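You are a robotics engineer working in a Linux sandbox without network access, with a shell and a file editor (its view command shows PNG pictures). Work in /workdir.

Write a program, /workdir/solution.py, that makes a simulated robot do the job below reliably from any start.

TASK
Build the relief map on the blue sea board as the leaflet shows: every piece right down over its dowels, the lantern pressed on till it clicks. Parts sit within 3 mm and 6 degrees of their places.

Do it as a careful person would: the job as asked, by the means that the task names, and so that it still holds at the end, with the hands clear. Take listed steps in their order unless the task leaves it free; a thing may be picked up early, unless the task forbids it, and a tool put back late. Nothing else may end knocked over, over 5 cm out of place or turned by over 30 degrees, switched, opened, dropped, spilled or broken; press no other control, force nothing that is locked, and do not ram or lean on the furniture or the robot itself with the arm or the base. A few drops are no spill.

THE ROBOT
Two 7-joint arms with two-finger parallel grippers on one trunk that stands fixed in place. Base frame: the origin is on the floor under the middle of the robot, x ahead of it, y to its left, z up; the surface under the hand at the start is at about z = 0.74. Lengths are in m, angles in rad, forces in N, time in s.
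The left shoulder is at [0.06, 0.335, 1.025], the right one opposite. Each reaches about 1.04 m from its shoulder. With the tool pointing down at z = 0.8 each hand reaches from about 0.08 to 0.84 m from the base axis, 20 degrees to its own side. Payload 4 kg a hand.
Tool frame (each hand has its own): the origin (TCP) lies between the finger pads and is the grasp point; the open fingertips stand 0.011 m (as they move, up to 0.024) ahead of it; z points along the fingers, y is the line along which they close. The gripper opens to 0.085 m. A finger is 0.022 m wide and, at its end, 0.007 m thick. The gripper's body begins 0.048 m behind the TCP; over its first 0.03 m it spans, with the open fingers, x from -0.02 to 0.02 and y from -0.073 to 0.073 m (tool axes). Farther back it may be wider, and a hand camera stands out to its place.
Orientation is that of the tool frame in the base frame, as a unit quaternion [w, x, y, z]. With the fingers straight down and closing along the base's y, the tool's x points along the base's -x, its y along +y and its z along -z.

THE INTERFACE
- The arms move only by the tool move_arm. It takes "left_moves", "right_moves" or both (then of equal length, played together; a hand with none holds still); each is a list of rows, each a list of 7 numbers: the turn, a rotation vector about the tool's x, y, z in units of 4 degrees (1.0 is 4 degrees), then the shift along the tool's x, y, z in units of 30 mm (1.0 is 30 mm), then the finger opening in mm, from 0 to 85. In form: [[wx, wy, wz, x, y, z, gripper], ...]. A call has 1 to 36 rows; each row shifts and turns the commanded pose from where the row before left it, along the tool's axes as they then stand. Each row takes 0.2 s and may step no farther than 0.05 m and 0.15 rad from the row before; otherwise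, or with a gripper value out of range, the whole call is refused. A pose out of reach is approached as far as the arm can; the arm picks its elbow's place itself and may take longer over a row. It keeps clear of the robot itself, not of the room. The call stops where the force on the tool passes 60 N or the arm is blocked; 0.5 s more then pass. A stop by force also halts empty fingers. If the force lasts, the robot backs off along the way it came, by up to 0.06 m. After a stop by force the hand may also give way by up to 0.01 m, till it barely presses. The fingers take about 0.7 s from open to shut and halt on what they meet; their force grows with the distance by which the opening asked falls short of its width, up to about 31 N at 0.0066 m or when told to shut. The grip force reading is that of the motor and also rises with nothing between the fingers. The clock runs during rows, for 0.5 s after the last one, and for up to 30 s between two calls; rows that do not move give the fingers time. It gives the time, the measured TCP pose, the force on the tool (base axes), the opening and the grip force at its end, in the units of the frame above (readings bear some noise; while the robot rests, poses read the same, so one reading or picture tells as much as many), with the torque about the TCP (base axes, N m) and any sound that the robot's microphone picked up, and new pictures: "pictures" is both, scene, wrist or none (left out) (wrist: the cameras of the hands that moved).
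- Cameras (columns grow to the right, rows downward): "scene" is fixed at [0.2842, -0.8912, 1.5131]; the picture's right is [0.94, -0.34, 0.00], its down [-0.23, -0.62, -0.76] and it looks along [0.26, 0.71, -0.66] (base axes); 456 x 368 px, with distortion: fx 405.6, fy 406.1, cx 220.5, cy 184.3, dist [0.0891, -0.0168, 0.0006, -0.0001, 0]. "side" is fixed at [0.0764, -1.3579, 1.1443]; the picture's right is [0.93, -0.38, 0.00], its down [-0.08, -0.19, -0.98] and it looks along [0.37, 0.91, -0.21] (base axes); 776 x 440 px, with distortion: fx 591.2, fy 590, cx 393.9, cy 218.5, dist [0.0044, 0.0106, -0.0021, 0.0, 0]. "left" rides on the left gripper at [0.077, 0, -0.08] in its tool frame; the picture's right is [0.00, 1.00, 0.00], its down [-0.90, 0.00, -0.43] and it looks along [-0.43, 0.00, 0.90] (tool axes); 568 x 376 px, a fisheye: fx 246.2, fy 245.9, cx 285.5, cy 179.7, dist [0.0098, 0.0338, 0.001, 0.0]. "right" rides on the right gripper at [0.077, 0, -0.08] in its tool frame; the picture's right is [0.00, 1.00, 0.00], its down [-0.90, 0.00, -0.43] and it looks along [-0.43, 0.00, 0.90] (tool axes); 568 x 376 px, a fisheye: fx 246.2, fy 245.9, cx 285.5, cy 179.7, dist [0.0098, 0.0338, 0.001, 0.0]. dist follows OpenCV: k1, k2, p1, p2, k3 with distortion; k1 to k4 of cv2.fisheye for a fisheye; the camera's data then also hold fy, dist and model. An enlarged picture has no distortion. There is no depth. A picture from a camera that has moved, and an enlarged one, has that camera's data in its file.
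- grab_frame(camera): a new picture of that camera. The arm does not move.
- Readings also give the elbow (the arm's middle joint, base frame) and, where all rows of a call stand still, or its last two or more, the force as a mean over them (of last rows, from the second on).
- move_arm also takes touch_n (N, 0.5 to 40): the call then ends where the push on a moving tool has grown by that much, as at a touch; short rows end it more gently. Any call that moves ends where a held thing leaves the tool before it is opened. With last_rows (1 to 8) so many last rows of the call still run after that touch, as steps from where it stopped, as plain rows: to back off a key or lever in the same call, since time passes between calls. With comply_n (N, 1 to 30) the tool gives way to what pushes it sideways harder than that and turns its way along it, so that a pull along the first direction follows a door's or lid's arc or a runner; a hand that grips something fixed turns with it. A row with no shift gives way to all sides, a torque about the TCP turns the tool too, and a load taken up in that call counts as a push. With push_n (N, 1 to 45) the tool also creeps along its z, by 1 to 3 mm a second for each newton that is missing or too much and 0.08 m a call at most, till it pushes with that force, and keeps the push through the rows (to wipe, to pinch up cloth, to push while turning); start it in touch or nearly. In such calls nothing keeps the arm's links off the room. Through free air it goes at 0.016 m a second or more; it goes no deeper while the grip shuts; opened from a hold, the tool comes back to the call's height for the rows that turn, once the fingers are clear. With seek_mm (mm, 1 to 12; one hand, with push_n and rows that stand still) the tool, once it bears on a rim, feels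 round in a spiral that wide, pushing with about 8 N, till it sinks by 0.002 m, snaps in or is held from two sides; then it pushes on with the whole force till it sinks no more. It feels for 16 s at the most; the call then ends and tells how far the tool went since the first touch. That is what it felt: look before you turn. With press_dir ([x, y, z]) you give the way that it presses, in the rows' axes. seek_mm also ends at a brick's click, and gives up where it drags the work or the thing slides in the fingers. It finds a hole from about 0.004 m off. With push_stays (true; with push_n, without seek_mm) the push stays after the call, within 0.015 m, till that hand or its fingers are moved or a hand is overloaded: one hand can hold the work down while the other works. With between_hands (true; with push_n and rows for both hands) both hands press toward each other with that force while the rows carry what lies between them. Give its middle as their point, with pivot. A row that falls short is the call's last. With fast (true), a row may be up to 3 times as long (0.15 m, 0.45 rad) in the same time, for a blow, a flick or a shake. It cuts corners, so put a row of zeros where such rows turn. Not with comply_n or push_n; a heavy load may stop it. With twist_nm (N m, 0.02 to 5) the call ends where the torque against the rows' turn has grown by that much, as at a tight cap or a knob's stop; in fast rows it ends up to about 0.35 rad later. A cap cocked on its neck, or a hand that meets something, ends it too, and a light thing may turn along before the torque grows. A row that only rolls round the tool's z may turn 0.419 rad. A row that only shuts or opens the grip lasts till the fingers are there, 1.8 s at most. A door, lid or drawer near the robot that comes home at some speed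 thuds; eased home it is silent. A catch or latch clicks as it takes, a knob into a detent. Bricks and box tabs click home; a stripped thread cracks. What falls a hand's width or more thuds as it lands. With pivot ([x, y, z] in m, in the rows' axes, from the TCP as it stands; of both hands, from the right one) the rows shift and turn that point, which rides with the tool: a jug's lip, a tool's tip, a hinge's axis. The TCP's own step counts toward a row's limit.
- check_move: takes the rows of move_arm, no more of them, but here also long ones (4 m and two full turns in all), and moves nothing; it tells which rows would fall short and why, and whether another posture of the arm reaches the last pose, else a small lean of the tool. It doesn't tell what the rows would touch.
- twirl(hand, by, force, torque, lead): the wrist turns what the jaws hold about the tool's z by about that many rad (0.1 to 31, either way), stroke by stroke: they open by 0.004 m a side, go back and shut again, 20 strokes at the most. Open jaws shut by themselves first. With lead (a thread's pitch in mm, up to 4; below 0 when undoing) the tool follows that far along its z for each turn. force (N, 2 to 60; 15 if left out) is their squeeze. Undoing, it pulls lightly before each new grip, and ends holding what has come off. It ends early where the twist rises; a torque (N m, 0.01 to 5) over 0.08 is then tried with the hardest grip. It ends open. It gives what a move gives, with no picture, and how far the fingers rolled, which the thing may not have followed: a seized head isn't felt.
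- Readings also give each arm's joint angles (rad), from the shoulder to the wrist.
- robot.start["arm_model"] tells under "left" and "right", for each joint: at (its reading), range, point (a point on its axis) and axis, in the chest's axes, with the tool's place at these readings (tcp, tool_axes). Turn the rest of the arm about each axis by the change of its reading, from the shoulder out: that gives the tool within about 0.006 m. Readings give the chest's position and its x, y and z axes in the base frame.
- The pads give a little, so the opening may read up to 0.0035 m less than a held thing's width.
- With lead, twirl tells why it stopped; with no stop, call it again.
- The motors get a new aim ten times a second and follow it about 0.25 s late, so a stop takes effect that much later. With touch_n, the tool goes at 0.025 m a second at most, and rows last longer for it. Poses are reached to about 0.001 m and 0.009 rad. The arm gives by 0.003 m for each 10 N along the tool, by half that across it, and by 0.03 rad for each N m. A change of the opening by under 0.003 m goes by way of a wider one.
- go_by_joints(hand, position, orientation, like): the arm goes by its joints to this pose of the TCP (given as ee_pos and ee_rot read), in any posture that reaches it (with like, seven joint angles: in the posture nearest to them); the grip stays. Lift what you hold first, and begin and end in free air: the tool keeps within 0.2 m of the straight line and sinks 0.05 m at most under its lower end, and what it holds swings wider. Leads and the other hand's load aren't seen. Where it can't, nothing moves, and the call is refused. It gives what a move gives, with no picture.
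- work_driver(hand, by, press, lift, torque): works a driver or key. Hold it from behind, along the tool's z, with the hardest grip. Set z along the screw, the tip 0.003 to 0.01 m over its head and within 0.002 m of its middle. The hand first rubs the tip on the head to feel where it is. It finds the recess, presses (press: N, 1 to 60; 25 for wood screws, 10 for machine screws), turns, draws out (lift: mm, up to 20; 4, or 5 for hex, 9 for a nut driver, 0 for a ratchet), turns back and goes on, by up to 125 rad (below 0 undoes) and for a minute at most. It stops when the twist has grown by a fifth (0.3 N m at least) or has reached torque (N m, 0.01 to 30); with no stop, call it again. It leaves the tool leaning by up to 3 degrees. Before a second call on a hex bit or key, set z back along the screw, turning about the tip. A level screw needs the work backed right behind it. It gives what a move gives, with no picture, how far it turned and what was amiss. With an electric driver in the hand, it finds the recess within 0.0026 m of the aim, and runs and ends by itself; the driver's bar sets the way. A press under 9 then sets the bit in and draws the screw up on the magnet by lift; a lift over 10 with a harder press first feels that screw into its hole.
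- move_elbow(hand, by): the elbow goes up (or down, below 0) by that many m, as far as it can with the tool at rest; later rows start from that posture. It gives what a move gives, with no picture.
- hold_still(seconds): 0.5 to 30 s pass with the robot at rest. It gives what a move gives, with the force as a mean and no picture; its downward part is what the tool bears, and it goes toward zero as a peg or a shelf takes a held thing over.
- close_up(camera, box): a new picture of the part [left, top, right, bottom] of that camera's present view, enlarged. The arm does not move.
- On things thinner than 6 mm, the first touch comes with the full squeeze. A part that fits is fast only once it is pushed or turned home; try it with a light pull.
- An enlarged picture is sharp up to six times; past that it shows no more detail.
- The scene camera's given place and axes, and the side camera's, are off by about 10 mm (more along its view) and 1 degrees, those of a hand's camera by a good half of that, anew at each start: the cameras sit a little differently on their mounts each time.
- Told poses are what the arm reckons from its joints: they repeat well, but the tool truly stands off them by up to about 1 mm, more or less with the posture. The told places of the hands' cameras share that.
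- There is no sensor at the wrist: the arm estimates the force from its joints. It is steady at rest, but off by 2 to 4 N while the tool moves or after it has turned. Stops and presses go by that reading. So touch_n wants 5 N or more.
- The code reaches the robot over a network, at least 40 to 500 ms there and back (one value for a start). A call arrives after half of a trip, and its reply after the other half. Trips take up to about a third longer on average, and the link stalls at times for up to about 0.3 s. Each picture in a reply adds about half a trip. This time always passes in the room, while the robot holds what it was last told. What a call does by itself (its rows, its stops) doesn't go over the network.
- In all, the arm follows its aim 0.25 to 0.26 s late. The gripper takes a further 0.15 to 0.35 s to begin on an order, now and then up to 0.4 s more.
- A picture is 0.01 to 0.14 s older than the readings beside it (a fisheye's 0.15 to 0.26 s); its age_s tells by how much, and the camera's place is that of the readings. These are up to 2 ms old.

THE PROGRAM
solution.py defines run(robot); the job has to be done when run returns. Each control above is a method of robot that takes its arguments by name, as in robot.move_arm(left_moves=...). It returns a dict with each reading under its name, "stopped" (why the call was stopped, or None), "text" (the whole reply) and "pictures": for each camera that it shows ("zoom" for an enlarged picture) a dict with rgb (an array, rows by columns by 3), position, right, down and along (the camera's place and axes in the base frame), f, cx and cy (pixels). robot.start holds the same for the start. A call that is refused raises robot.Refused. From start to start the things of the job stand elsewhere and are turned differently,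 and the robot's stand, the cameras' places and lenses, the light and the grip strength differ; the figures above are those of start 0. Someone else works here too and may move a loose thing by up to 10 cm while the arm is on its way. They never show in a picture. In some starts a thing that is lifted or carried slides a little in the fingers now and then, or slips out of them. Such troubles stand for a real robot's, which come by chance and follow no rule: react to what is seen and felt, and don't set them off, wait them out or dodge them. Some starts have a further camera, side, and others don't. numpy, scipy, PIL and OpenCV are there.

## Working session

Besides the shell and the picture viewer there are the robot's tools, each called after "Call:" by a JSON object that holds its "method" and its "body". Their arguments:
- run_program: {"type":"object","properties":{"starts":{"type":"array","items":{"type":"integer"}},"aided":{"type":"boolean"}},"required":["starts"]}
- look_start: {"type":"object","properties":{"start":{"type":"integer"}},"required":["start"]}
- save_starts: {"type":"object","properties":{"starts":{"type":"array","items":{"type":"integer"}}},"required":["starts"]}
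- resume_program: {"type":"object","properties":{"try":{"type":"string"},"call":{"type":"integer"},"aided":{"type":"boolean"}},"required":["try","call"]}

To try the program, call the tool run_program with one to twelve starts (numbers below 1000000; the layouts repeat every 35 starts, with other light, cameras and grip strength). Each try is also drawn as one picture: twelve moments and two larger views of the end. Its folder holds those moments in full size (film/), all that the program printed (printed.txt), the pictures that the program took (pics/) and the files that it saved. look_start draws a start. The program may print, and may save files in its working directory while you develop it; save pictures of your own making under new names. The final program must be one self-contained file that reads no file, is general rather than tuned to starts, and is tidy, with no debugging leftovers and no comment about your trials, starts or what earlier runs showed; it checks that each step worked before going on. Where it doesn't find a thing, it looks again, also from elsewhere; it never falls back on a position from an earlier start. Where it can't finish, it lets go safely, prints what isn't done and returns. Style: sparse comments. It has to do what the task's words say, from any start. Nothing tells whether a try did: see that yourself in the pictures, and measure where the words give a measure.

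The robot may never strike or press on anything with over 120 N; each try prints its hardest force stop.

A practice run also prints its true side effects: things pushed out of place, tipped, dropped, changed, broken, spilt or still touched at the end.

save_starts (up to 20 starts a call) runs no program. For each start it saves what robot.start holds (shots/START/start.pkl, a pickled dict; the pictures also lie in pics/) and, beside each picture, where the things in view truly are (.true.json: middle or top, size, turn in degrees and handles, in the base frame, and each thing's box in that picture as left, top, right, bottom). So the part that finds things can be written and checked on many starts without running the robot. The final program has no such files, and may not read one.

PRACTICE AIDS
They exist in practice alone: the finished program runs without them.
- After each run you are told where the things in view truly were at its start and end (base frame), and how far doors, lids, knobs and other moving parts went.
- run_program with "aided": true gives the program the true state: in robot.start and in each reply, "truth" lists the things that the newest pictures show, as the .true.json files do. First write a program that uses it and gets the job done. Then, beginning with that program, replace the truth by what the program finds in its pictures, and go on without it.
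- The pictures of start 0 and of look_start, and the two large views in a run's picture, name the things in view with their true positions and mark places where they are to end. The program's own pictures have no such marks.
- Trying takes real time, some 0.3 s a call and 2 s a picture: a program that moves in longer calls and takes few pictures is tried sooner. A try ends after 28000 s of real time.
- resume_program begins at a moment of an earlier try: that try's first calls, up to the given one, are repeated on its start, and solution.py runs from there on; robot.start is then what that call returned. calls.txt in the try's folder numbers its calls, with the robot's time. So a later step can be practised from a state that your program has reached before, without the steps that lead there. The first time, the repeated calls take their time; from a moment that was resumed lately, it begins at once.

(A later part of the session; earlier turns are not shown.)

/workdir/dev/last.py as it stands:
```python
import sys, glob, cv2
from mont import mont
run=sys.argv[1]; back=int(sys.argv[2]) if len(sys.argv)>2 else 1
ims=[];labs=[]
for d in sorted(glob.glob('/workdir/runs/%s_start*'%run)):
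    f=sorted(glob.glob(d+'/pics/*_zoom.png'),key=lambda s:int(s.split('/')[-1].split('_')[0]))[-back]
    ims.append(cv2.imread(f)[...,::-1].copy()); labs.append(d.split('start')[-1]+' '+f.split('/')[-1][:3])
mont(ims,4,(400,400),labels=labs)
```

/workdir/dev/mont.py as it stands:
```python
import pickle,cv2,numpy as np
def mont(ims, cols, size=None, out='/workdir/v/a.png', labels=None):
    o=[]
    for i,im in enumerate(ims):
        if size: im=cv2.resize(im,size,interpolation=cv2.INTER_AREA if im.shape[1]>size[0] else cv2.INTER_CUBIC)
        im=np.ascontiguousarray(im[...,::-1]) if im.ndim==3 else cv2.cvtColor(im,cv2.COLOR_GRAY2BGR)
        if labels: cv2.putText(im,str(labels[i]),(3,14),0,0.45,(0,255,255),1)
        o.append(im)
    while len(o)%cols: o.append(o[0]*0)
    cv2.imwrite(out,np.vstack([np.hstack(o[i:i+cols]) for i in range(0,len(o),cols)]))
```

View /workdir/v/a.png

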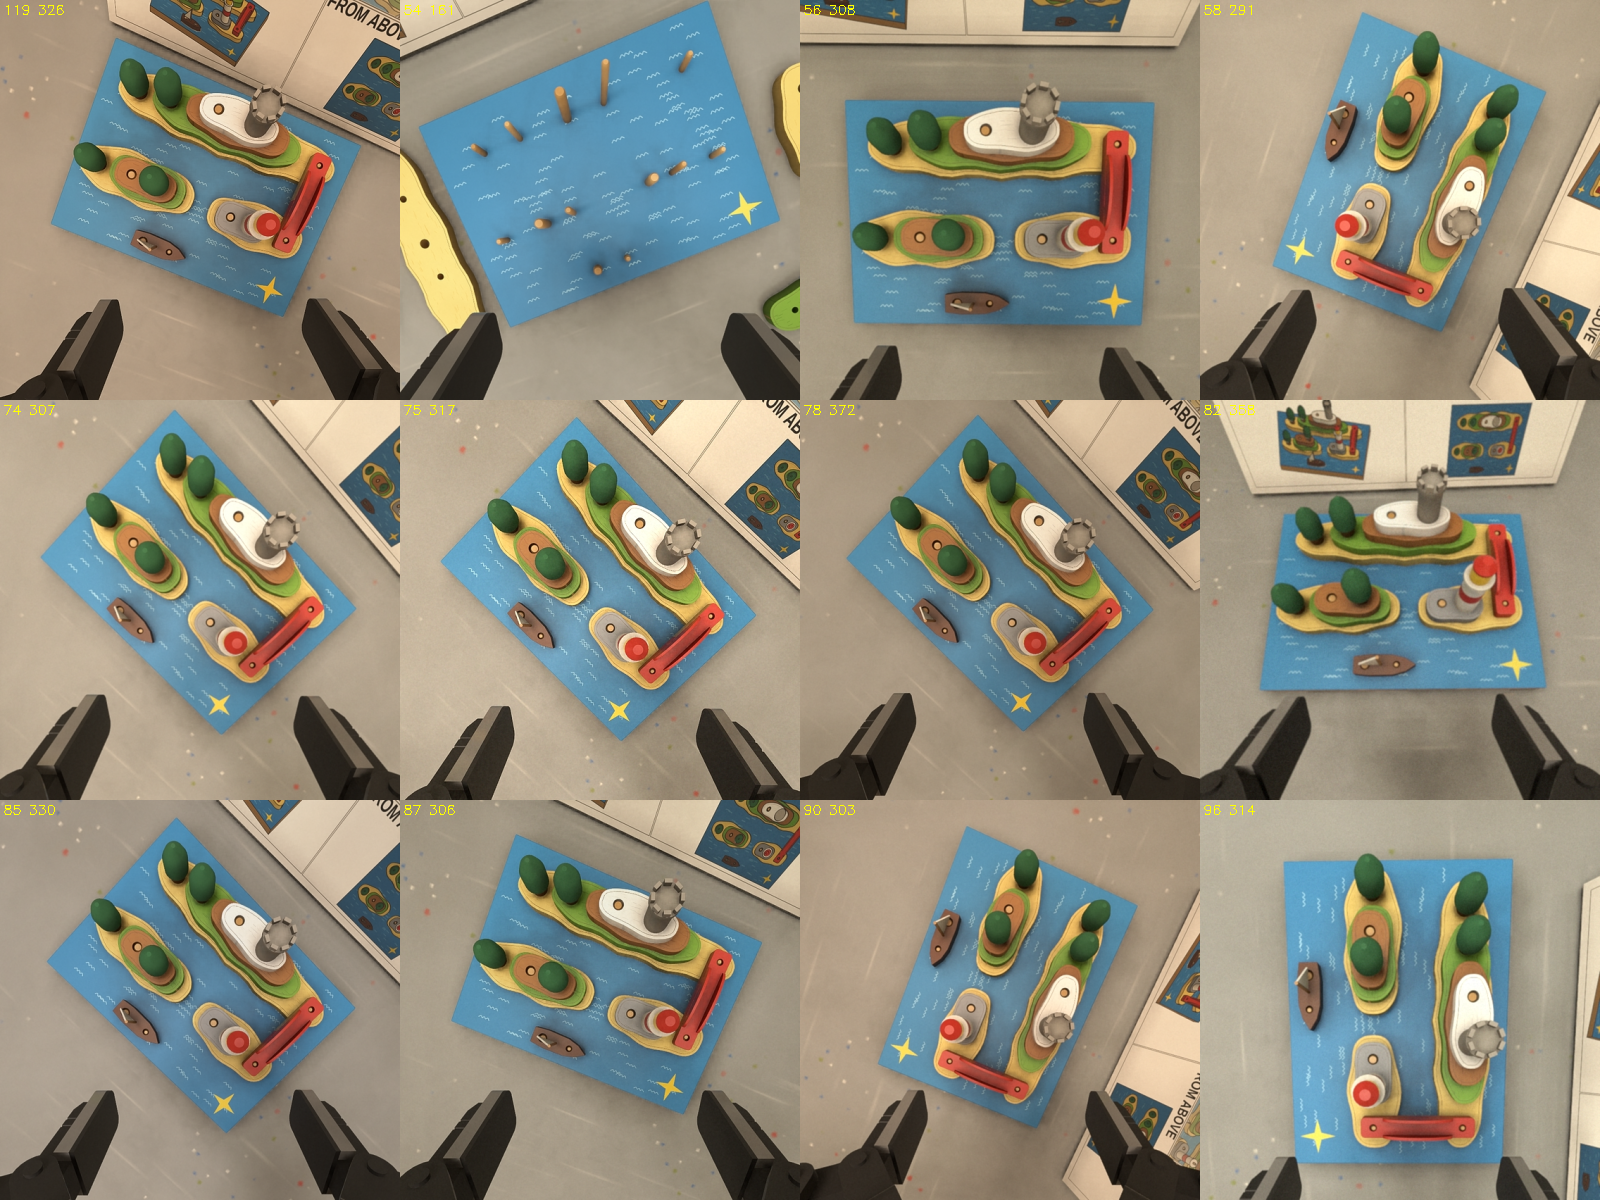

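Call:
{"method": "run_program", "body": {"starts": [54,70,71,72,73,76,77,79,80,81,83,86]}}

```text
start 54: the program ran to its end; ended at 779 s after 295 calls; force stops 0; side effects: none; picture: runs/024_start54/film.png
truly, at the start (base frame, m): long beach layer middle [0.659, 0.32, 0.746], turned -180.0 degrees; middle beach layer middle [0.704, 0.628, 0.746], turned 108.0 degrees; short beach layer middle [0.639, -0.094, 0.746], turned 177.0 degrees; long grass layer middle [0.68, 0.409, 0.746], turned -5.0 degrees; short grass layer middle [0.459, -0.035, 0.746], turned 96.0 degrees; rock layer middle [0.903, -0.073, 0.746], turned 75.0 degrees; long hill layer middle [0.895, 0.478, 0.746], turned -69.0 degrees; short hill layer middle [0.473, -0.224, 0.746], turned -38.0 degrees; snow layer middle [0.413, 0.328, 0.746], turned 35.0 degrees; model tree middle [0.632, -0.395, 0.762], turned -142.0 degrees; model tree middle [0.806, -0.07, 0.762], turned 139.0 degrees; model tree middle [0.398, -0.237, 0.762], turned -36.0 degrees; model tree middle [0.656, -0.291, 0.762], turned -19.0 degrees; castle tower middle [0.776, -0.205, 0.761], turned -56.0 degrees; model lighthouse middle [0.531, -0.091, 0.768], turned -132.0 degrees; model bridge middle [0.606, -0.174, 0.751], turned -174.0 degrees
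truly, at the end (base frame, m): long beach layer middle [0.729, 0.118, 0.766], turned -90.0 degrees; middle beach layer middle [0.643, 0.189, 0.766], turned -90.0 degrees; short beach layer middle [0.643, 0.048, 0.766], turned -90.0 degrees; long grass layer middle [0.729, 0.12, 0.778], turned -90.0 degrees; short grass layer middle [0.643, 0.175, 0.778], turned -90.0 degrees; rock layer middle [0.643, 0.067, 0.778], turned -90.0 degrees; long hill layer middle [0.729, 0.109, 0.79], turned -90.0 degrees; short hill layer middle [0.643, 0.174, 0.79], turned -90.0 degrees; snow layer middle [0.73, 0.111, 0.802], turned -90.0 degrees; model tree middle [0.643, 0.161, 0.818], turned -69.0 degrees; model tree middle [0.729, 0.182, 0.806], turned 79.0 degrees; model tree middle [0.729, 0.22, 0.794], turned 11.0 degrees; model tree middle [0.643, 0.234, 0.794], turned -9.0 degrees; castle tower middle [0.729, 0.094, 0.829], turned -33.0 degrees; model lighthouse middle [0.644, 0.056, 0.812], turned -115.0 degrees; model bridge middle [0.686, 0.014, 0.783], turned -180.0 degrees
Trying again: the grip missed the short beach.
The relief map is built.

start 70: the program ran to its end; ended at 773 s after 308 calls; force stops 0; side effects: none; picture: runs/024_start70/film.png
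truly, at the start (base frame, m): long beach layer middle [0.644, 0.208, 0.746], turned 177.0 degrees; middle beach layer middle [0.585, 0.438, 0.746], turned 63.0 degrees; short beach layer middle [0.373, -0.355, 0.746], turned 88.0 degrees; long grass layer middle [0.795, 0.468, 0.746], turned 179.0 degrees; short grass layer middle [0.641, -0.338, 0.746], turned -136.0 degrees; rock layer middle [0.864, -0.283, 0.746], turned 156.0 degrees; long hill layer middle [0.727, 0.314, 0.746], turned -14.0 degrees; short hill layer middle [0.681, -0.536, 0.746], turned 134.0 degrees; snow layer middle [0.446, 0.334, 0.746], turned 121.0 degrees; model tree middle [0.746, -0.34, 0.762], turned -118.0 degrees; model tree middle [0.436, -0.136, 0.762], turned -172.0 degrees; model tree middle [0.536, -0.257, 0.762], turned 169.0 degrees; model tree middle [0.492, -0.399, 0.762], turned -3.0 degrees; castle tower middle [0.754, -0.416, 0.761], turned -34.0 degrees; model lighthouse middle [0.37, -0.136, 0.768], turned 30.0 degrees; model bridge middle [0.69, -0.235, 0.751], turned -31.0 degrees
truly, at the end (base frame, m): long beach layer middle [0.679, -0.033, 0.766], turned -90.0 degrees; middle beach layer middle [0.593, 0.039, 0.766], turned -90.0 degrees; short beach layer middle [0.593, -0.102, 0.766], turned -90.0 degrees; long grass layer middle [0.679, -0.031, 0.778], turned -90.0 degrees; short grass layer middle [0.593, 0.026, 0.778], turned -90.0 degrees; rock layer middle [0.593, -0.084, 0.778], turned -90.0 degrees; long hill layer middle [0.679, -0.04, 0.79], turned -90.0 degrees; short hill layer middle [0.593, 0.025, 0.79], turned -90.0 degrees; snow layer middle [0.679, -0.039, 0.802], turned -90.0 degrees; model tree middle [0.68, 0.032, 0.806], turned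 -94.0 degrees; model tree middle [0.68, 0.069, 0.794], turned -144.0 degrees; model tree middle [0.593, 0.084, 0.794], turned -160.0 degrees; model tree middle [0.593, 0.011, 0.818], turned 37.0 degrees; castle tower middle [0.679, -0.057, 0.829], turned -1.0 degrees; model lighthouse middle [0.593, -0.094, 0.812], turned 14.0 degrees; model bridge middle [0.636, -0.136, 0.783], turned 0.0 degrees
Trying again: the long beach slipped out.
Trying again: the long beach slipped out.
The relief map is built.

start 71: the program ran to its end; ended at 715 s after 264 calls; force stops 0; side effects: none; picture: runs/024_start71/film.png
truly, at the start (base frame, m): long beach layer middle [0.628, 0.379, 0.746], turned -178.0 degrees; middle beach layer middle [0.47, 0.564, 0.746], turned 89.0 degrees; short beach layer middle [0.41, 0.18, 0.746], turned 49.0 degrees; long grass layer middle [0.632, 0.499, 0.746], turned -9.0 degrees; short grass layer middle [0.551, -0.129, 0.746], turned -83.0 degrees; rock layer middle [0.574, -0.22, 0.746], turned 150.0 degrees; long hill layer middle [0.857, 0.537, 0.746], turned -137.0 degrees; short hill layer middle [0.391, 0.067, 0.746], turned -163.0 degrees; snow layer middle [0.379, 0.296, 0.746], turned -146.0 degrees; model tree middle [0.69, -0.255, 0.762], turned 47.0 degrees; model tree middle [0.492, -0.1, 0.762], turned -37.0 degrees; model tree middle [0.856, -0.255, 0.762], turned -117.0 degrees; model tree middle [0.708, -0.028, 0.762], turned -25.0 degrees; castle tower middle [0.689, -0.333, 0.761], turned -38.0 degrees; model lighthouse middle [0.637, -0.218, 0.768], turned 92.0 degrees; model bridge middle [0.824, -0.075, 0.751], turned -176.0 degrees
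truly, at the end (base frame, m): long beach layer middle [0.679, 0.167, 0.766], turned -90.0 degrees; middle beach layer middle [0.594, 0.24, 0.766], turned -90.0 degrees; short beach layer middle [0.593, 0.097, 0.766], turned -90.0 degrees; long grass layer middle [0.679, 0.17, 0.778], turned -90.0 degrees; short grass layer middle [0.593, 0.226, 0.778], turned -90.0 degrees; rock layer middle [0.593, 0.116, 0.778], turned -90.0 degrees; long hill layer middle [0.679, 0.159, 0.79], turned -90.0 degrees; short hill layer middle [0.593, 0.225, 0.79], turned -90.0 degrees; snow layer middle [0.679, 0.161, 0.802], turned -90.0 degrees; model tree middle [0.593, 0.211, 0.818], turned 93.0 degrees; model tree middle [0.679, 0.269, 0.794], turned 0.0 degrees; model tree middle [0.594, 0.284, 0.794], turned -72.0 degrees; model tree middle [0.68, 0.231, 0.806], turned -84.0 degrees; castle tower middle [0.679, 0.144, 0.829], turned -23.0 degrees; model lighthouse middle [0.594, 0.106, 0.812], turned 119.0 degrees; model bridge middle [0.637, 0.063, 0.783], turned 0.0 degrees
Trying again: the short beach slipped out.
The relief map is built.

start 72: the program ran to its end; ended at 696 s after 270 calls; force stops 0; side effects: none; picture: runs/024_start72/film.png
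truly, at the start (base frame, m): long beach layer middle [0.44, 0.311, 0.746], turned -70.0 degrees; middle beach layer middle [0.648, 0.386, 0.746], turned 2.0 degrees; short beach layer middle [0.614, -0.198, 0.746], turned 179.0 degrees; long grass layer middle [0.663, 0.511, 0.746], turned 170.0 degrees; short grass layer middle [0.437, -0.038, 0.746], turned -127.0 degrees; rock layer middle [0.625, -0.374, 0.746], turned -91.0 degrees; long hill layer middle [0.923, 0.38, 0.746], turned -130.0 degrees; short hill layer middle [0.706, -0.365, 0.746], turned 127.0 degrees; snow layer middle [0.657, 0.221, 0.746], turned -15.0 degrees; model tree middle [0.455, -0.3, 0.762], turned 82.0 degrees; model tree middle [0.516, -0.356, 0.762], turned -43.0 degrees; model tree middle [0.517, -0.219, 0.762], turned -176.0 degrees; model tree middle [0.684, -0.46, 0.762], turned 35.0 degrees; castle tower middle [0.711, -0.243, 0.761], turned 140.0 degrees; model lighthouse middle [0.836, -0.455, 0.768], turned -50.0 degrees; model bridge middle [0.803, -0.311, 0.751], turned -71.0 degrees
truly, at the end (base frame, m): long beach layer middle [0.729, 0.017, 0.766], turned -90.0 degrees; middle beach layer middle [0.644, 0.091, 0.766], turned -90.0 degrees; short beach layer middle [0.643, -0.052, 0.766], turned -90.0 degrees; long grass layer middle [0.729, 0.02, 0.778], turned -90.0 degrees; short grass layer middle [0.643, 0.075, 0.778], turned -90.0 degrees; rock layer middle [0.643, -0.033, 0.778], turned -90.0 degrees; long hill layer middle [0.729, 0.01, 0.79], turned -90.0 degrees; short hill layer middle [0.643, 0.075, 0.79], turned -90.0 degrees; snow layer middle [0.729, 0.011, 0.802], turned -90.0 degrees; model tree middle [0.729, 0.082, 0.806], turned 98.0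 degrees; model tree middle [0.643, 0.06, 0.818], turned 3.0 degrees; model tree middle [0.729, 0.12, 0.794], turned -163.0 degrees; model tree middle [0.643, 0.134, 0.794], turned 84.0 degrees; castle tower middle [0.729, -0.006, 0.829], turned 154.0 degrees; model lighthouse middle [0.643, -0.044, 0.812], turned -20.0 degrees; model bridge middle [0.686, -0.086, 0.783], turned 0.0 degrees
The relief map is built.

start 73: the program ran to its end; ended at 665 s after 261 calls; force stops 0; side effects: none; picture: runs/024_start73/film.png
truly, at the start (base frame, m): long beach layer middle [0.63, 0.243, 0.746], turned 177.0 degrees; middle beach layer middle [0.508, 0.394, 0.746], turned 85.0 degrees; short beach layer middle [0.456, -0.256, 0.746], turned 120.0 degrees; long grass layer middle [0.78, 0.348, 0.746], turned -2.0 degrees; short grass layer middle [0.602, -0.276, 0.746], turned -57.0 degrees; rock layer middle [0.68, -0.388, 0.746], turned -61.0 degrees; long hill layer middle [0.875, 0.432, 0.746], turned 177.0 degrees; short hill layer middle [0.479, 0.03, 0.746], turned 92.0 degrees; snow layer middle [0.635, 0.462, 0.746], turned -176.0 degrees; model tree middle [0.464, -0.376, 0.762], turned -114.0 degrees; model tree middle [0.84, -0.305, 0.762], turned 128.0 degrees; model tree middle [0.561, -0.188, 0.762], turned 86.0 degrees; model tree middle [0.682, -0.243, 0.762], turned 82.0 degrees; castle tower middle [0.66, -0.497, 0.761], turned -132.0 degrees; model lighthouse middle [0.815, -0.443, 0.768], turned 98.0 degrees; model bridge middle [0.775, -0.191, 0.751], turned 136.0 degrees
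truly, at the end (base frame, m): long beach layer middle [0.729, 0.017, 0.766], turned -90.0 degrees; middle beach layer middle [0.643, 0.09, 0.766], turned -90.0 degrees; short beach layer middle [0.643, -0.052, 0.766], turned -90.0 degrees; long grass layer middle [0.729, 0.02, 0.778], turned -90.0 degrees; short grass layer middle [0.642, 0.075, 0.778], turned -90.0 degrees; rock layer middle [0.643, -0.033, 0.778], turned -91.0 degrees; long hill layer middle [0.729, 0.009, 0.79], turned -90.0 degrees; short hill layer middle [0.643, 0.075, 0.79], turned -89.0 degrees; snow layer middle [0.73, 0.01, 0.802], turned -90.0 degrees; model tree middle [0.729, 0.082, 0.806], turned -137.0 degrees; model tree middle [0.643, 0.061, 0.818], turned 153.0 degrees; model tree middle [0.729, 0.119, 0.794], turned 80.0 degrees; model tree middle [0.643, 0.134, 0.794], turned 114.0 degrees; castle tower middle [0.729, -0.007, 0.829], turned -87.0 degrees; model lighthouse middle [0.643, -0.044, 0.812], turned 127.0 degrees; model bridge middle [0.686, -0.087, 0.783], turned 180.0 degrees
Trying again: the grip missed the long beach.
The relief map is built.

start 76: the program ran to its end; ended at 764 s after 280 calls; force stops 0; side effects: none; picture: runs/024_start76/film.png
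truly, at the start (base frame, m): long beach layer middle [0.602, 0.397, 0.746], turned 179.0 degrees; middle beach layer middle [0.478, 0.557, 0.746], turned 8.0 degrees; short beach layer middle [0.424, -0.066, 0.746], turned -157.0 degrees; long grass layer middle [0.677, 0.47, 0.746], turned 0.0 degrees; short grass layer middle [0.517, -0.364, 0.746], turned -57.0 degrees; rock layer middle [0.732, -0.074, 0.746], turned -43.0 degrees; long hill layer middle [0.642, 0.585, 0.746], turned -54.0 degrees; short hill layer middle [0.843, -0.072, 0.746], turned 89.0 degrees; snow layer middle [0.426, 0.263, 0.746], turned -107.0 degrees; model tree middle [0.458, -0.204, 0.762], turned 176.0 degrees; model tree middle [0.589, -0.249, 0.762], turned 30.0 degrees; model tree middle [0.446, 0.017, 0.762], turned 80.0 degrees; model tree middle [0.707, -0.252, 0.762], turned 44.0 degrees; castle tower middle [0.468, 0.075, 0.761], turned 153.0 degrees; model lighthouse middle [0.505, -0.267, 0.768], turned -20.0 degrees; model bridge middle [0.578, -0.022, 0.751], turned -9.0 degrees
truly, at the end (base frame, m): long beach layer middle [0.679, 0.167, 0.766], turned -90.0 degrees; middle beach layer middle [0.594, 0.239, 0.766], turned -90.0 degrees; short beach layer middle [0.593, 0.098, 0.766], turned -90.0 degrees; long grass layer middle [0.679, 0.17, 0.778], turned -90.0 degrees; short grass layer middle [0.593, 0.226, 0.778], turned -90.0 degrees; rock layer middle [0.593, 0.116, 0.778], turned -90.0 degrees; long hill layer middle [0.679, 0.16, 0.79], turned -90.0 degrees; short hill layer middle [0.594, 0.225, 0.79], turned -90.0 degrees; snow layer middle [0.68, 0.16, 0.802], turned -90.0 degrees; model tree middle [0.679, 0.232, 0.806], turned -142.0 degrees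; model tree middle [0.593, 0.283, 0.794], turned 3.0 degrees; model tree middle [0.679, 0.269, 0.794], turned 113.0 degrees; model tree middle [0.593, 0.211, 0.818], turned 94.0 degrees; castle tower middle [0.679, 0.144, 0.829], turned 162.0 degrees; model lighthouse middle [0.594, 0.106, 0.812], turned 11.0 degrees; model bridge middle [0.636, 0.064, 0.783], turned 180.0 degrees
Trying again: the long grass slipped out.
The relief map is built.

start 77: the program ran to its end; ended at 770 s after 301 calls; force stops 0; side effects: none; picture: runs/024_start77/film.png
truly, at the start (base frame, m): long beach layer middle [0.506, 0.18, 0.746], turned 5.0 degrees; middle beach layer middle [0.424, 0.349, 0.746], turned 43.0 degrees; short beach layer middle [0.398, -0.111, 0.746], turned 92.0 degrees; long grass layer middle [0.677, 0.266, 0.746], turned 1.0 degrees; short grass layer middle [0.726, -0.315, 0.746], turned -112.0 degrees; rock layer middle [0.544, -0.274, 0.746], turned 138.0 degrees; long hill layer middle [0.745, 0.414, 0.746], turned 101.0 degrees; short hill layer middle [0.592, -0.575, 0.746], turned -15.0 degrees; snow layer middle [0.618, 0.355, 0.746], turned 153.0 degrees; model tree middle [0.567, -0.348, 0.762], turned 171.0 degrees; model tree middle [0.876, -0.321, 0.762], turned -76.0 degrees; model tree middle [0.661, -0.402, 0.762], turned -146.0 degrees; model tree middle [0.735, -0.423, 0.762], turned -166.0 degrees; castle tower middle [0.797, -0.299, 0.761], turned 26.0 degrees; model lighthouse middle [0.334, -0.414, 0.768], turned -83.0 degrees; model bridge middle [0.655, -0.311, 0.751], turned 80.0 degrees
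truly, at the end (base frame, m): long beach layer middle [0.679, -0.033, 0.766], turned -90.0 degrees; middle beach layer middle [0.593, 0.039, 0.766], turned -90.0 degrees; short beach layer middle [0.593, -0.102, 0.766], turned -90.0 degrees; long grass layer middle [0.679, -0.03, 0.778], turned -90.0 degrees; short grass layer middle [0.593, 0.026, 0.778], turned -90.0 degrees; rock layer middle [0.592, -0.084, 0.778], turned -90.0 degrees; long hill layer middle [0.679, -0.041, 0.79], turned -90.0 degrees; short hill layer middle [0.593, 0.024, 0.79], turned -90.0 degrees; snow layer middle [0.68, -0.039, 0.802], turned -90.0 degrees; model tree middle [0.68, 0.032, 0.806], turned -158.0 degrees; model tree middle [0.593, 0.011, 0.818], turned -39.0 degrees; model tree middle [0.593, 0.084, 0.794], turned -100.0 degrees; model tree middle [0.68, 0.07, 0.794], turned -126.0 degrees; castle tower middle [0.68, -0.056, 0.829], turned 53.0 degrees; model lighthouse middle [0.593, -0.095, 0.812], turned -40.0 degrees; model bridge middle [0.636, -0.136, 0.783], turned 180.0 degrees
Trying again: the short beach slipped out.
Trying again: the grip missed the middle beach.
Trying again: the short hill slipped out.
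Trying again: the long hill slipped out.
Trying again: the tower is not where it was.
The relief map is built.

start 79: the program ran to its end; ended at 712 s after 274 calls; force stops 0; side effects: none; picture: runs/024_start79/film.png
truly, at the start (base frame, m): long beach layer middle [0.618, 0.218, 0.746], turned -178.0 degrees; middle beach layer middle [0.59, 0.484, 0.746], turned 69.0 degrees; short beach layer middle [0.537, -0.288, 0.746], turned -169.0 degrees; long grass layer middle [0.581, 0.351, 0.746], turned -1.0 degrees; short grass layer middle [0.661, -0.407, 0.746], turned -7.0 degrees; rock layer middle [0.837, -0.248, 0.746], turned 115.0 degrees; long hill layer middle [0.847, 0.483, 0.746], turned 136.0 degrees; short hill layer middle [0.732, -0.513, 0.746], turned 86.0 degrees; snow layer middle [0.374, 0.085, 0.746], turned 16.0 degrees; model tree middle [0.692, -0.292, 0.762], turned -62.0 degrees; model tree middle [0.899, -0.235, 0.762], turned 157.0 degrees; model tree middle [0.389, -0.437, 0.762], turned 63.0 degrees; model tree middle [0.766, -0.4, 0.762], turned -147.0 degrees; castle tower middle [0.337, -0.124, 0.761], turned 93.0 degrees; model lighthouse middle [0.765, -0.173, 0.768], turned 67.0 degrees; model bridge middle [0.662, -0.21, 0.751], turned -165.0 degrees
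truly, at the end (base frame, m): long beach layer middle [0.679, 0.017, 0.766], turned -90.0 degrees; middle beach layer middle [0.593, 0.089, 0.766], turned -90.0 degrees; short beach layer middle [0.593, -0.053, 0.766], turned -90.0 degrees; long grass layer middle [0.679, 0.02, 0.778], turned -90.0 degrees; short grass layer middle [0.592, 0.075, 0.778], turned -90.0 degrees; rock layer middle [0.593, -0.034, 0.778], turned -90.0 degrees; long hill layer middle [0.679, 0.009, 0.79], turned -90.0 degrees; short hill layer middle [0.593, 0.075, 0.79], turned -90.0 degrees; snow layer middle [0.679, 0.01, 0.802], turned -90.0 degrees; model tree middle [0.679, 0.082, 0.806], turned -33.0 degrees; model tree middle [0.594, 0.061, 0.818], turned 99.0 degrees; model tree middle [0.593, 0.133, 0.794], turned 63.0 degrees; model tree middle [0.68, 0.12, 0.794], turned -98.0 degrees; castle tower middle [0.679, -0.006, 0.829], turned 123.0 degrees; model lighthouse middle [0.594, -0.044, 0.812], turned 82.0 degrees; model bridge middle [0.636, -0.086, 0.783], turned 180.0 degrees
Trying again: the long beach slipped out.
The relief map is built.

start 80: the program ran to its end; ended at 622 s after 241 calls; force stops 0; side effects: none; picture: runs/024_start80/film.png
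truly, at the start (base frame, m): long beach layer middle [0.627, 0.385, 0.746], turned 180.0 degrees; middle beach layer middle [0.312, 0.367, 0.746], turned 143.0 degrees; short beach layer middle [0.411, 0.076, 0.746], turned -73.0 degrees; long grass layer middle [0.87, 0.437, 0.746], turned 146.0 degrees; short grass layer middle [0.486, -0.358, 0.746], turned -69.0 degrees; rock layer middle [0.698, -0.287, 0.746], turned -162.0 degrees; long hill layer middle [0.633, 0.53, 0.746], turned -29.0 degrees; short hill layer middle [0.654, -0.067, 0.746], turned 171.0 degrees; snow layer middle [0.558, 0.646, 0.746], turned 57.0 degrees; model tree middle [0.773, -0.268, 0.762], turned 148.0 degrees; model tree middle [0.602, -0.206, 0.762], turned 98.0 degrees; model tree middle [0.471, -0.046, 0.762], turned 126.0 degrees; model tree middle [0.666, -0.145, 0.762], turned 26.0 degrees; castle tower middle [0.358, -0.104, 0.761], turned -33.0 degrees; model lighthouse middle [0.874, -0.218, 0.768], turned -20.0 degrees; model bridge middle [0.511, -0.151, 0.751], turned -80.0 degrees
truly, at the end (base frame, m): long beach layer middle [0.679, 0.167, 0.766], turned -90.0 degrees; middle beach layer middle [0.594, 0.24, 0.766], turned -90.0 degrees; short beach layer middle [0.593, 0.098, 0.766], turned -90.0 degrees; long grass layer middle [0.679, 0.17, 0.778], turned -90.0 degrees; short grass layer middle [0.593, 0.225, 0.778], turned -90.0 degrees; rock layer middle [0.593, 0.116, 0.778], turned -90.0 degrees; long hill layer middle [0.679, 0.159, 0.79], turned -90.0 degrees; short hill layer middle [0.593, 0.225, 0.79], turned -90.0 degrees; snow layer middle [0.68, 0.161, 0.802], turned -90.0 degrees; model tree middle [0.593, 0.211, 0.818], turned -169.0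 degrees; model tree middle [0.68, 0.231, 0.806], turned -171.0 degrees; model tree middle [0.679, 0.269, 0.794], turned 167.0 degrees; model tree middle [0.594, 0.284, 0.794], turned 127.0 degrees; castle tower middle [0.679, 0.144, 0.829], turned 11.0 degrees; model lighthouse middle [0.594, 0.106, 0.812], turned 23.0 degrees; model bridge middle [0.636, 0.063, 0.783], turned 0.0 degrees
Trying again: the grip missed the short beach.
The relief map is built.

start 81: the program ran to its end; ended at 592 s after 239 calls; force stops 0; side effects: none; picture: runs/024_start81/film.png
truly, at the start (base frame, m): long beach layer middle [0.579, 0.222, 0.746], turned -177.0 degrees; middle beach layer middle [0.441, 0.4, 0.746], turned -140.0 degrees; short beach layer middle [0.577, -0.193, 0.746], turned -168.0 degrees; long grass layer middle [0.685, 0.316, 0.746], turned 13.0 degrees; short grass layer middle [0.52, -0.304, 0.746], turned -153.0 degrees; rock layer middle [0.643, -0.283, 0.746], turned -86.0 degrees; long hill layer middle [0.617, 0.522, 0.746], turned -158.0 degrees; short hill layer middle [0.413, -0.512, 0.746], turned 103.0 degrees; snow layer middle [0.556, 0.319, 0.746], turned 91.0 degrees; model tree middle [0.391, 0.003, 0.762], turned 2.0 degrees; model tree middle [0.333, -0.4, 0.762], turned 171.0 degrees; model tree middle [0.398, -0.239, 0.762], turned 20.0 degrees; model tree middle [0.5, -0.493, 0.762], turned -17.0 degrees; castle tower middle [0.559, -0.401, 0.761], turned -114.0 degrees; model lighthouse middle [0.881, -0.402, 0.768], turned 98.0 degrees; model bridge middle [0.714, -0.44, 0.751], turned 85.0 degrees
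truly, at the end (base frame, m): long beach layer middle [0.679, 0.019, 0.766], turned -90.0 degrees; middle beach layer middle [0.593, 0.091, 0.766], turned -90.0 degrees; short beach layer middle [0.593, -0.052, 0.766], turned -90.0 degrees; long grass layer middle [0.679, 0.021, 0.778], turned -90.0 degrees; short grass layer middle [0.593, 0.076, 0.778], turned -90.0 degrees; rock layer middle [0.593, -0.033, 0.778], turned -90.0 degrees; long hill layer middle [0.679, 0.01, 0.79], turned -90.0 degrees; short hill layer middle [0.593, 0.075, 0.79], turned -90.0 degrees; snow layer middle [0.68, 0.011, 0.802], turned -90.0 degrees; model tree middle [0.679, 0.082, 0.806], turned 31.0 degrees; model tree middle [0.593, 0.062, 0.818], turned 157.0 degrees; model tree middle [0.679, 0.12, 0.794], turned 63.0 degrees; model tree middle [0.593, 0.134, 0.794], turned 30.0 degrees; castle tower middle [0.68, -0.006, 0.829], turned -84.0 degrees; model lighthouse middle [0.593, -0.043, 0.812], turned 157.0 degrees; model bridge middle [0.637, -0.086, 0.783], turned 180.0 degrees
The relief map is built.

start 83: the program ran to its end; ended at 731 s after 258 calls; force stops 0; side effects: none; picture: runs/024_start83/film.png
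truly, at the start (base frame, m): long beach layer middle [0.67, 0.192, 0.746], turned -178.0 degrees; middle beach layer middle [0.535, 0.383, 0.746], turned 91.0 degrees; short beach layer middle [0.615, -0.329, 0.746], turned 99.0 degrees; long grass layer middle [0.635, 0.435, 0.746], turned 100.0 degrees; short grass layer middle [0.454, -0.222, 0.746], turned 160.0 degrees; rock layer middle [0.851, -0.541, 0.746], turned -84.0 degrees; long hill layer middle [0.789, 0.344, 0.746], turned -109.0 degrees; short hill layer middle [0.753, -0.366, 0.746], turned -3.0 degrees; snow layer middle [0.448, 0.231, 0.746], turned -166.0 degrees; model tree middle [0.807, -0.422, 0.762], turned 0.0 degrees; model tree middle [0.634, -0.572, 0.762], turned -17.0 degrees; model tree middle [0.681, -0.48, 0.762], turned -93.0 degrees; model tree middle [0.577, -0.465, 0.762], turned 117.0 degrees; castle tower middle [0.484, -0.511, 0.761], turned -36.0 degrees; model lighthouse middle [0.78, -0.291, 0.768], turned 52.0 degrees; model bridge middle [0.743, -0.231, 0.751], turned 8.0 degrees
truly, at the end (base frame, m): long beach layer middle [0.728, -0.033, 0.766], turned -90.0 degrees; middle beach layer middle [0.643, 0.04, 0.766], turned -90.0 degrees; short beach layer middle [0.643, -0.102, 0.766], turned -90.0 degrees; long grass layer middle [0.729, -0.031, 0.778], turned -90.0 degrees; short grass layer middle [0.643, 0.025, 0.778], turned -90.0 degrees; rock layer middle [0.643, -0.084, 0.778], turned -90.0 degrees; long hill layer middle [0.729, -0.041, 0.79], turned -90.0 degrees; short hill layer middle [0.643, 0.025, 0.79], turned -90.0 degrees; snow layer middle [0.73, -0.04, 0.802], turned -90.0 degrees; model tree middle [0.643, 0.011, 0.818], turned 30.0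 degrees; model tree middle [0.73, 0.032, 0.806], turned 43.0 degrees; model tree middle [0.729, 0.069, 0.794], turned -49.0 degrees; model tree middle [0.643, 0.083, 0.794], turned 162.0 degrees; castle tower middle [0.73, -0.056, 0.829], turned 53.0 degrees; model lighthouse middle [0.643, -0.094, 0.812], turned 67.0 degrees; model bridge middle [0.685, -0.136, 0.783], turned 0.0 degrees
Trying again: the long beach is not where it was.
The relief map is built.

start 86: the program ran to its end; ended at 772 s after 261 calls; force stops 0; side effects: none; picture: runs/024_start86/film.png
truly, at the start (base frame, m): long beach layer middle [0.658, 0.328, 0.746], turned 175.0 degrees; middle beach layer middle [0.537, 0.466, 0.746], turned 100.0 degrees; short beach layer middle [0.674, -0.134, 0.746], turned -5.0 degrees; long grass layer middle [0.675, 0.418, 0.746], turned -7.0 degrees; short grass layer middle [0.547, -0.116, 0.746], turned -96.0 degrees; rock layer middle [0.815, -0.313, 0.746], turned -149.0 degrees; long hill layer middle [0.875, 0.517, 0.746], turned -90.0 degrees; short hill layer middle [0.642, -0.403, 0.746], turned -7.0 degrees; snow layer middle [0.435, 0.05, 0.746], turned 93.0 degrees; model tree middle [0.559, -0.211, 0.762], turned 64.0 degrees; model tree middle [0.708, -0.326, 0.762], turned 136.0 degrees; model tree middle [0.419, -0.122, 0.762], turned -6.0 degrees; model tree middle [0.474, -0.189, 0.762], turned 22.0 degrees; castle tower middle [0.479, -0.338, 0.761], turned 82.0 degrees; model lighthouse middle [0.363, -0.046, 0.768], turned -125.0 degrees; model bridge middle [0.691, -0.22, 0.751], turned -179.0 degrees
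truly, at the end (base frame, m): long beach layer middle [0.679, 0.117, 0.766], turned -90.0 degrees; middle beach layer middle [0.593, 0.19, 0.766], turned -90.0 degrees; short beach layer middle [0.593, 0.047, 0.766], turned -90.0 degrees; long grass layer middle [0.679, 0.12, 0.778], turned -90.0 degrees; short grass layer middle [0.593, 0.175, 0.778], turned -90.0 degrees; rock layer middle [0.593, 0.067, 0.778], turned -90.0 degrees; long hill layer middle [0.679, 0.109, 0.79], turned -90.0 degrees; short hill layer middle [0.593, 0.174, 0.79], turned -90.0 degrees; snow layer middle [0.68, 0.11, 0.802], turned -90.0 degrees; model tree middle [0.594, 0.234, 0.794], turned 33.0 degrees; model tree middle [0.594, 0.161, 0.818], turned 177.0 degrees; model tree middle [0.679, 0.219, 0.794], turned 42.0 degrees; model tree middle [0.679, 0.182, 0.806], turned 55.0 degrees; castle tower middle [0.679, 0.094, 0.829], turned 116.0 degrees; model lighthouse middle [0.593, 0.056, 0.812], turned -138.0 degrees; model bridge middle [0.636, 0.014, 0.783], turned 180.0 degrees
Trying again: the long hill is not where it was.
Trying again: the tower is not where it was.
The relief map is built.
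```

```bash
cd /workdir/dev; cp ../solution.py /tmp/final_024.py; rm -rf /tmp/src_024; cp -r src /tmp/src_024; python last.py 024; cp ../v/a.png ../v/b.png; python - <<'E'
import glob,cv2
from mont import mont
ims=[];labs=[]
for s,a,b in ((54,55,85),(80,50,80),(73,95,125)):
    fs=sorted(glob.glob('/workdir/runs/024_start%d/pics/*.png'%s),key=lambda s:int(s.split('/')[-1].split('_')[0]))
    fs=[f for f in fs if a<=int(f.split('/')[-1].split('_')[0])<=b][:12]
    fs+=[fs[-1]]*(12-len(fs))
    ims+=[cv2.imread(f)[...,::-1].copy() for f in fs]; labs+=['%d '%s+f.split('/')[-1][:-4] for f in fs]
mont(ims,6,(260,260),labels=labs)
E
```

```text
(no output)
```

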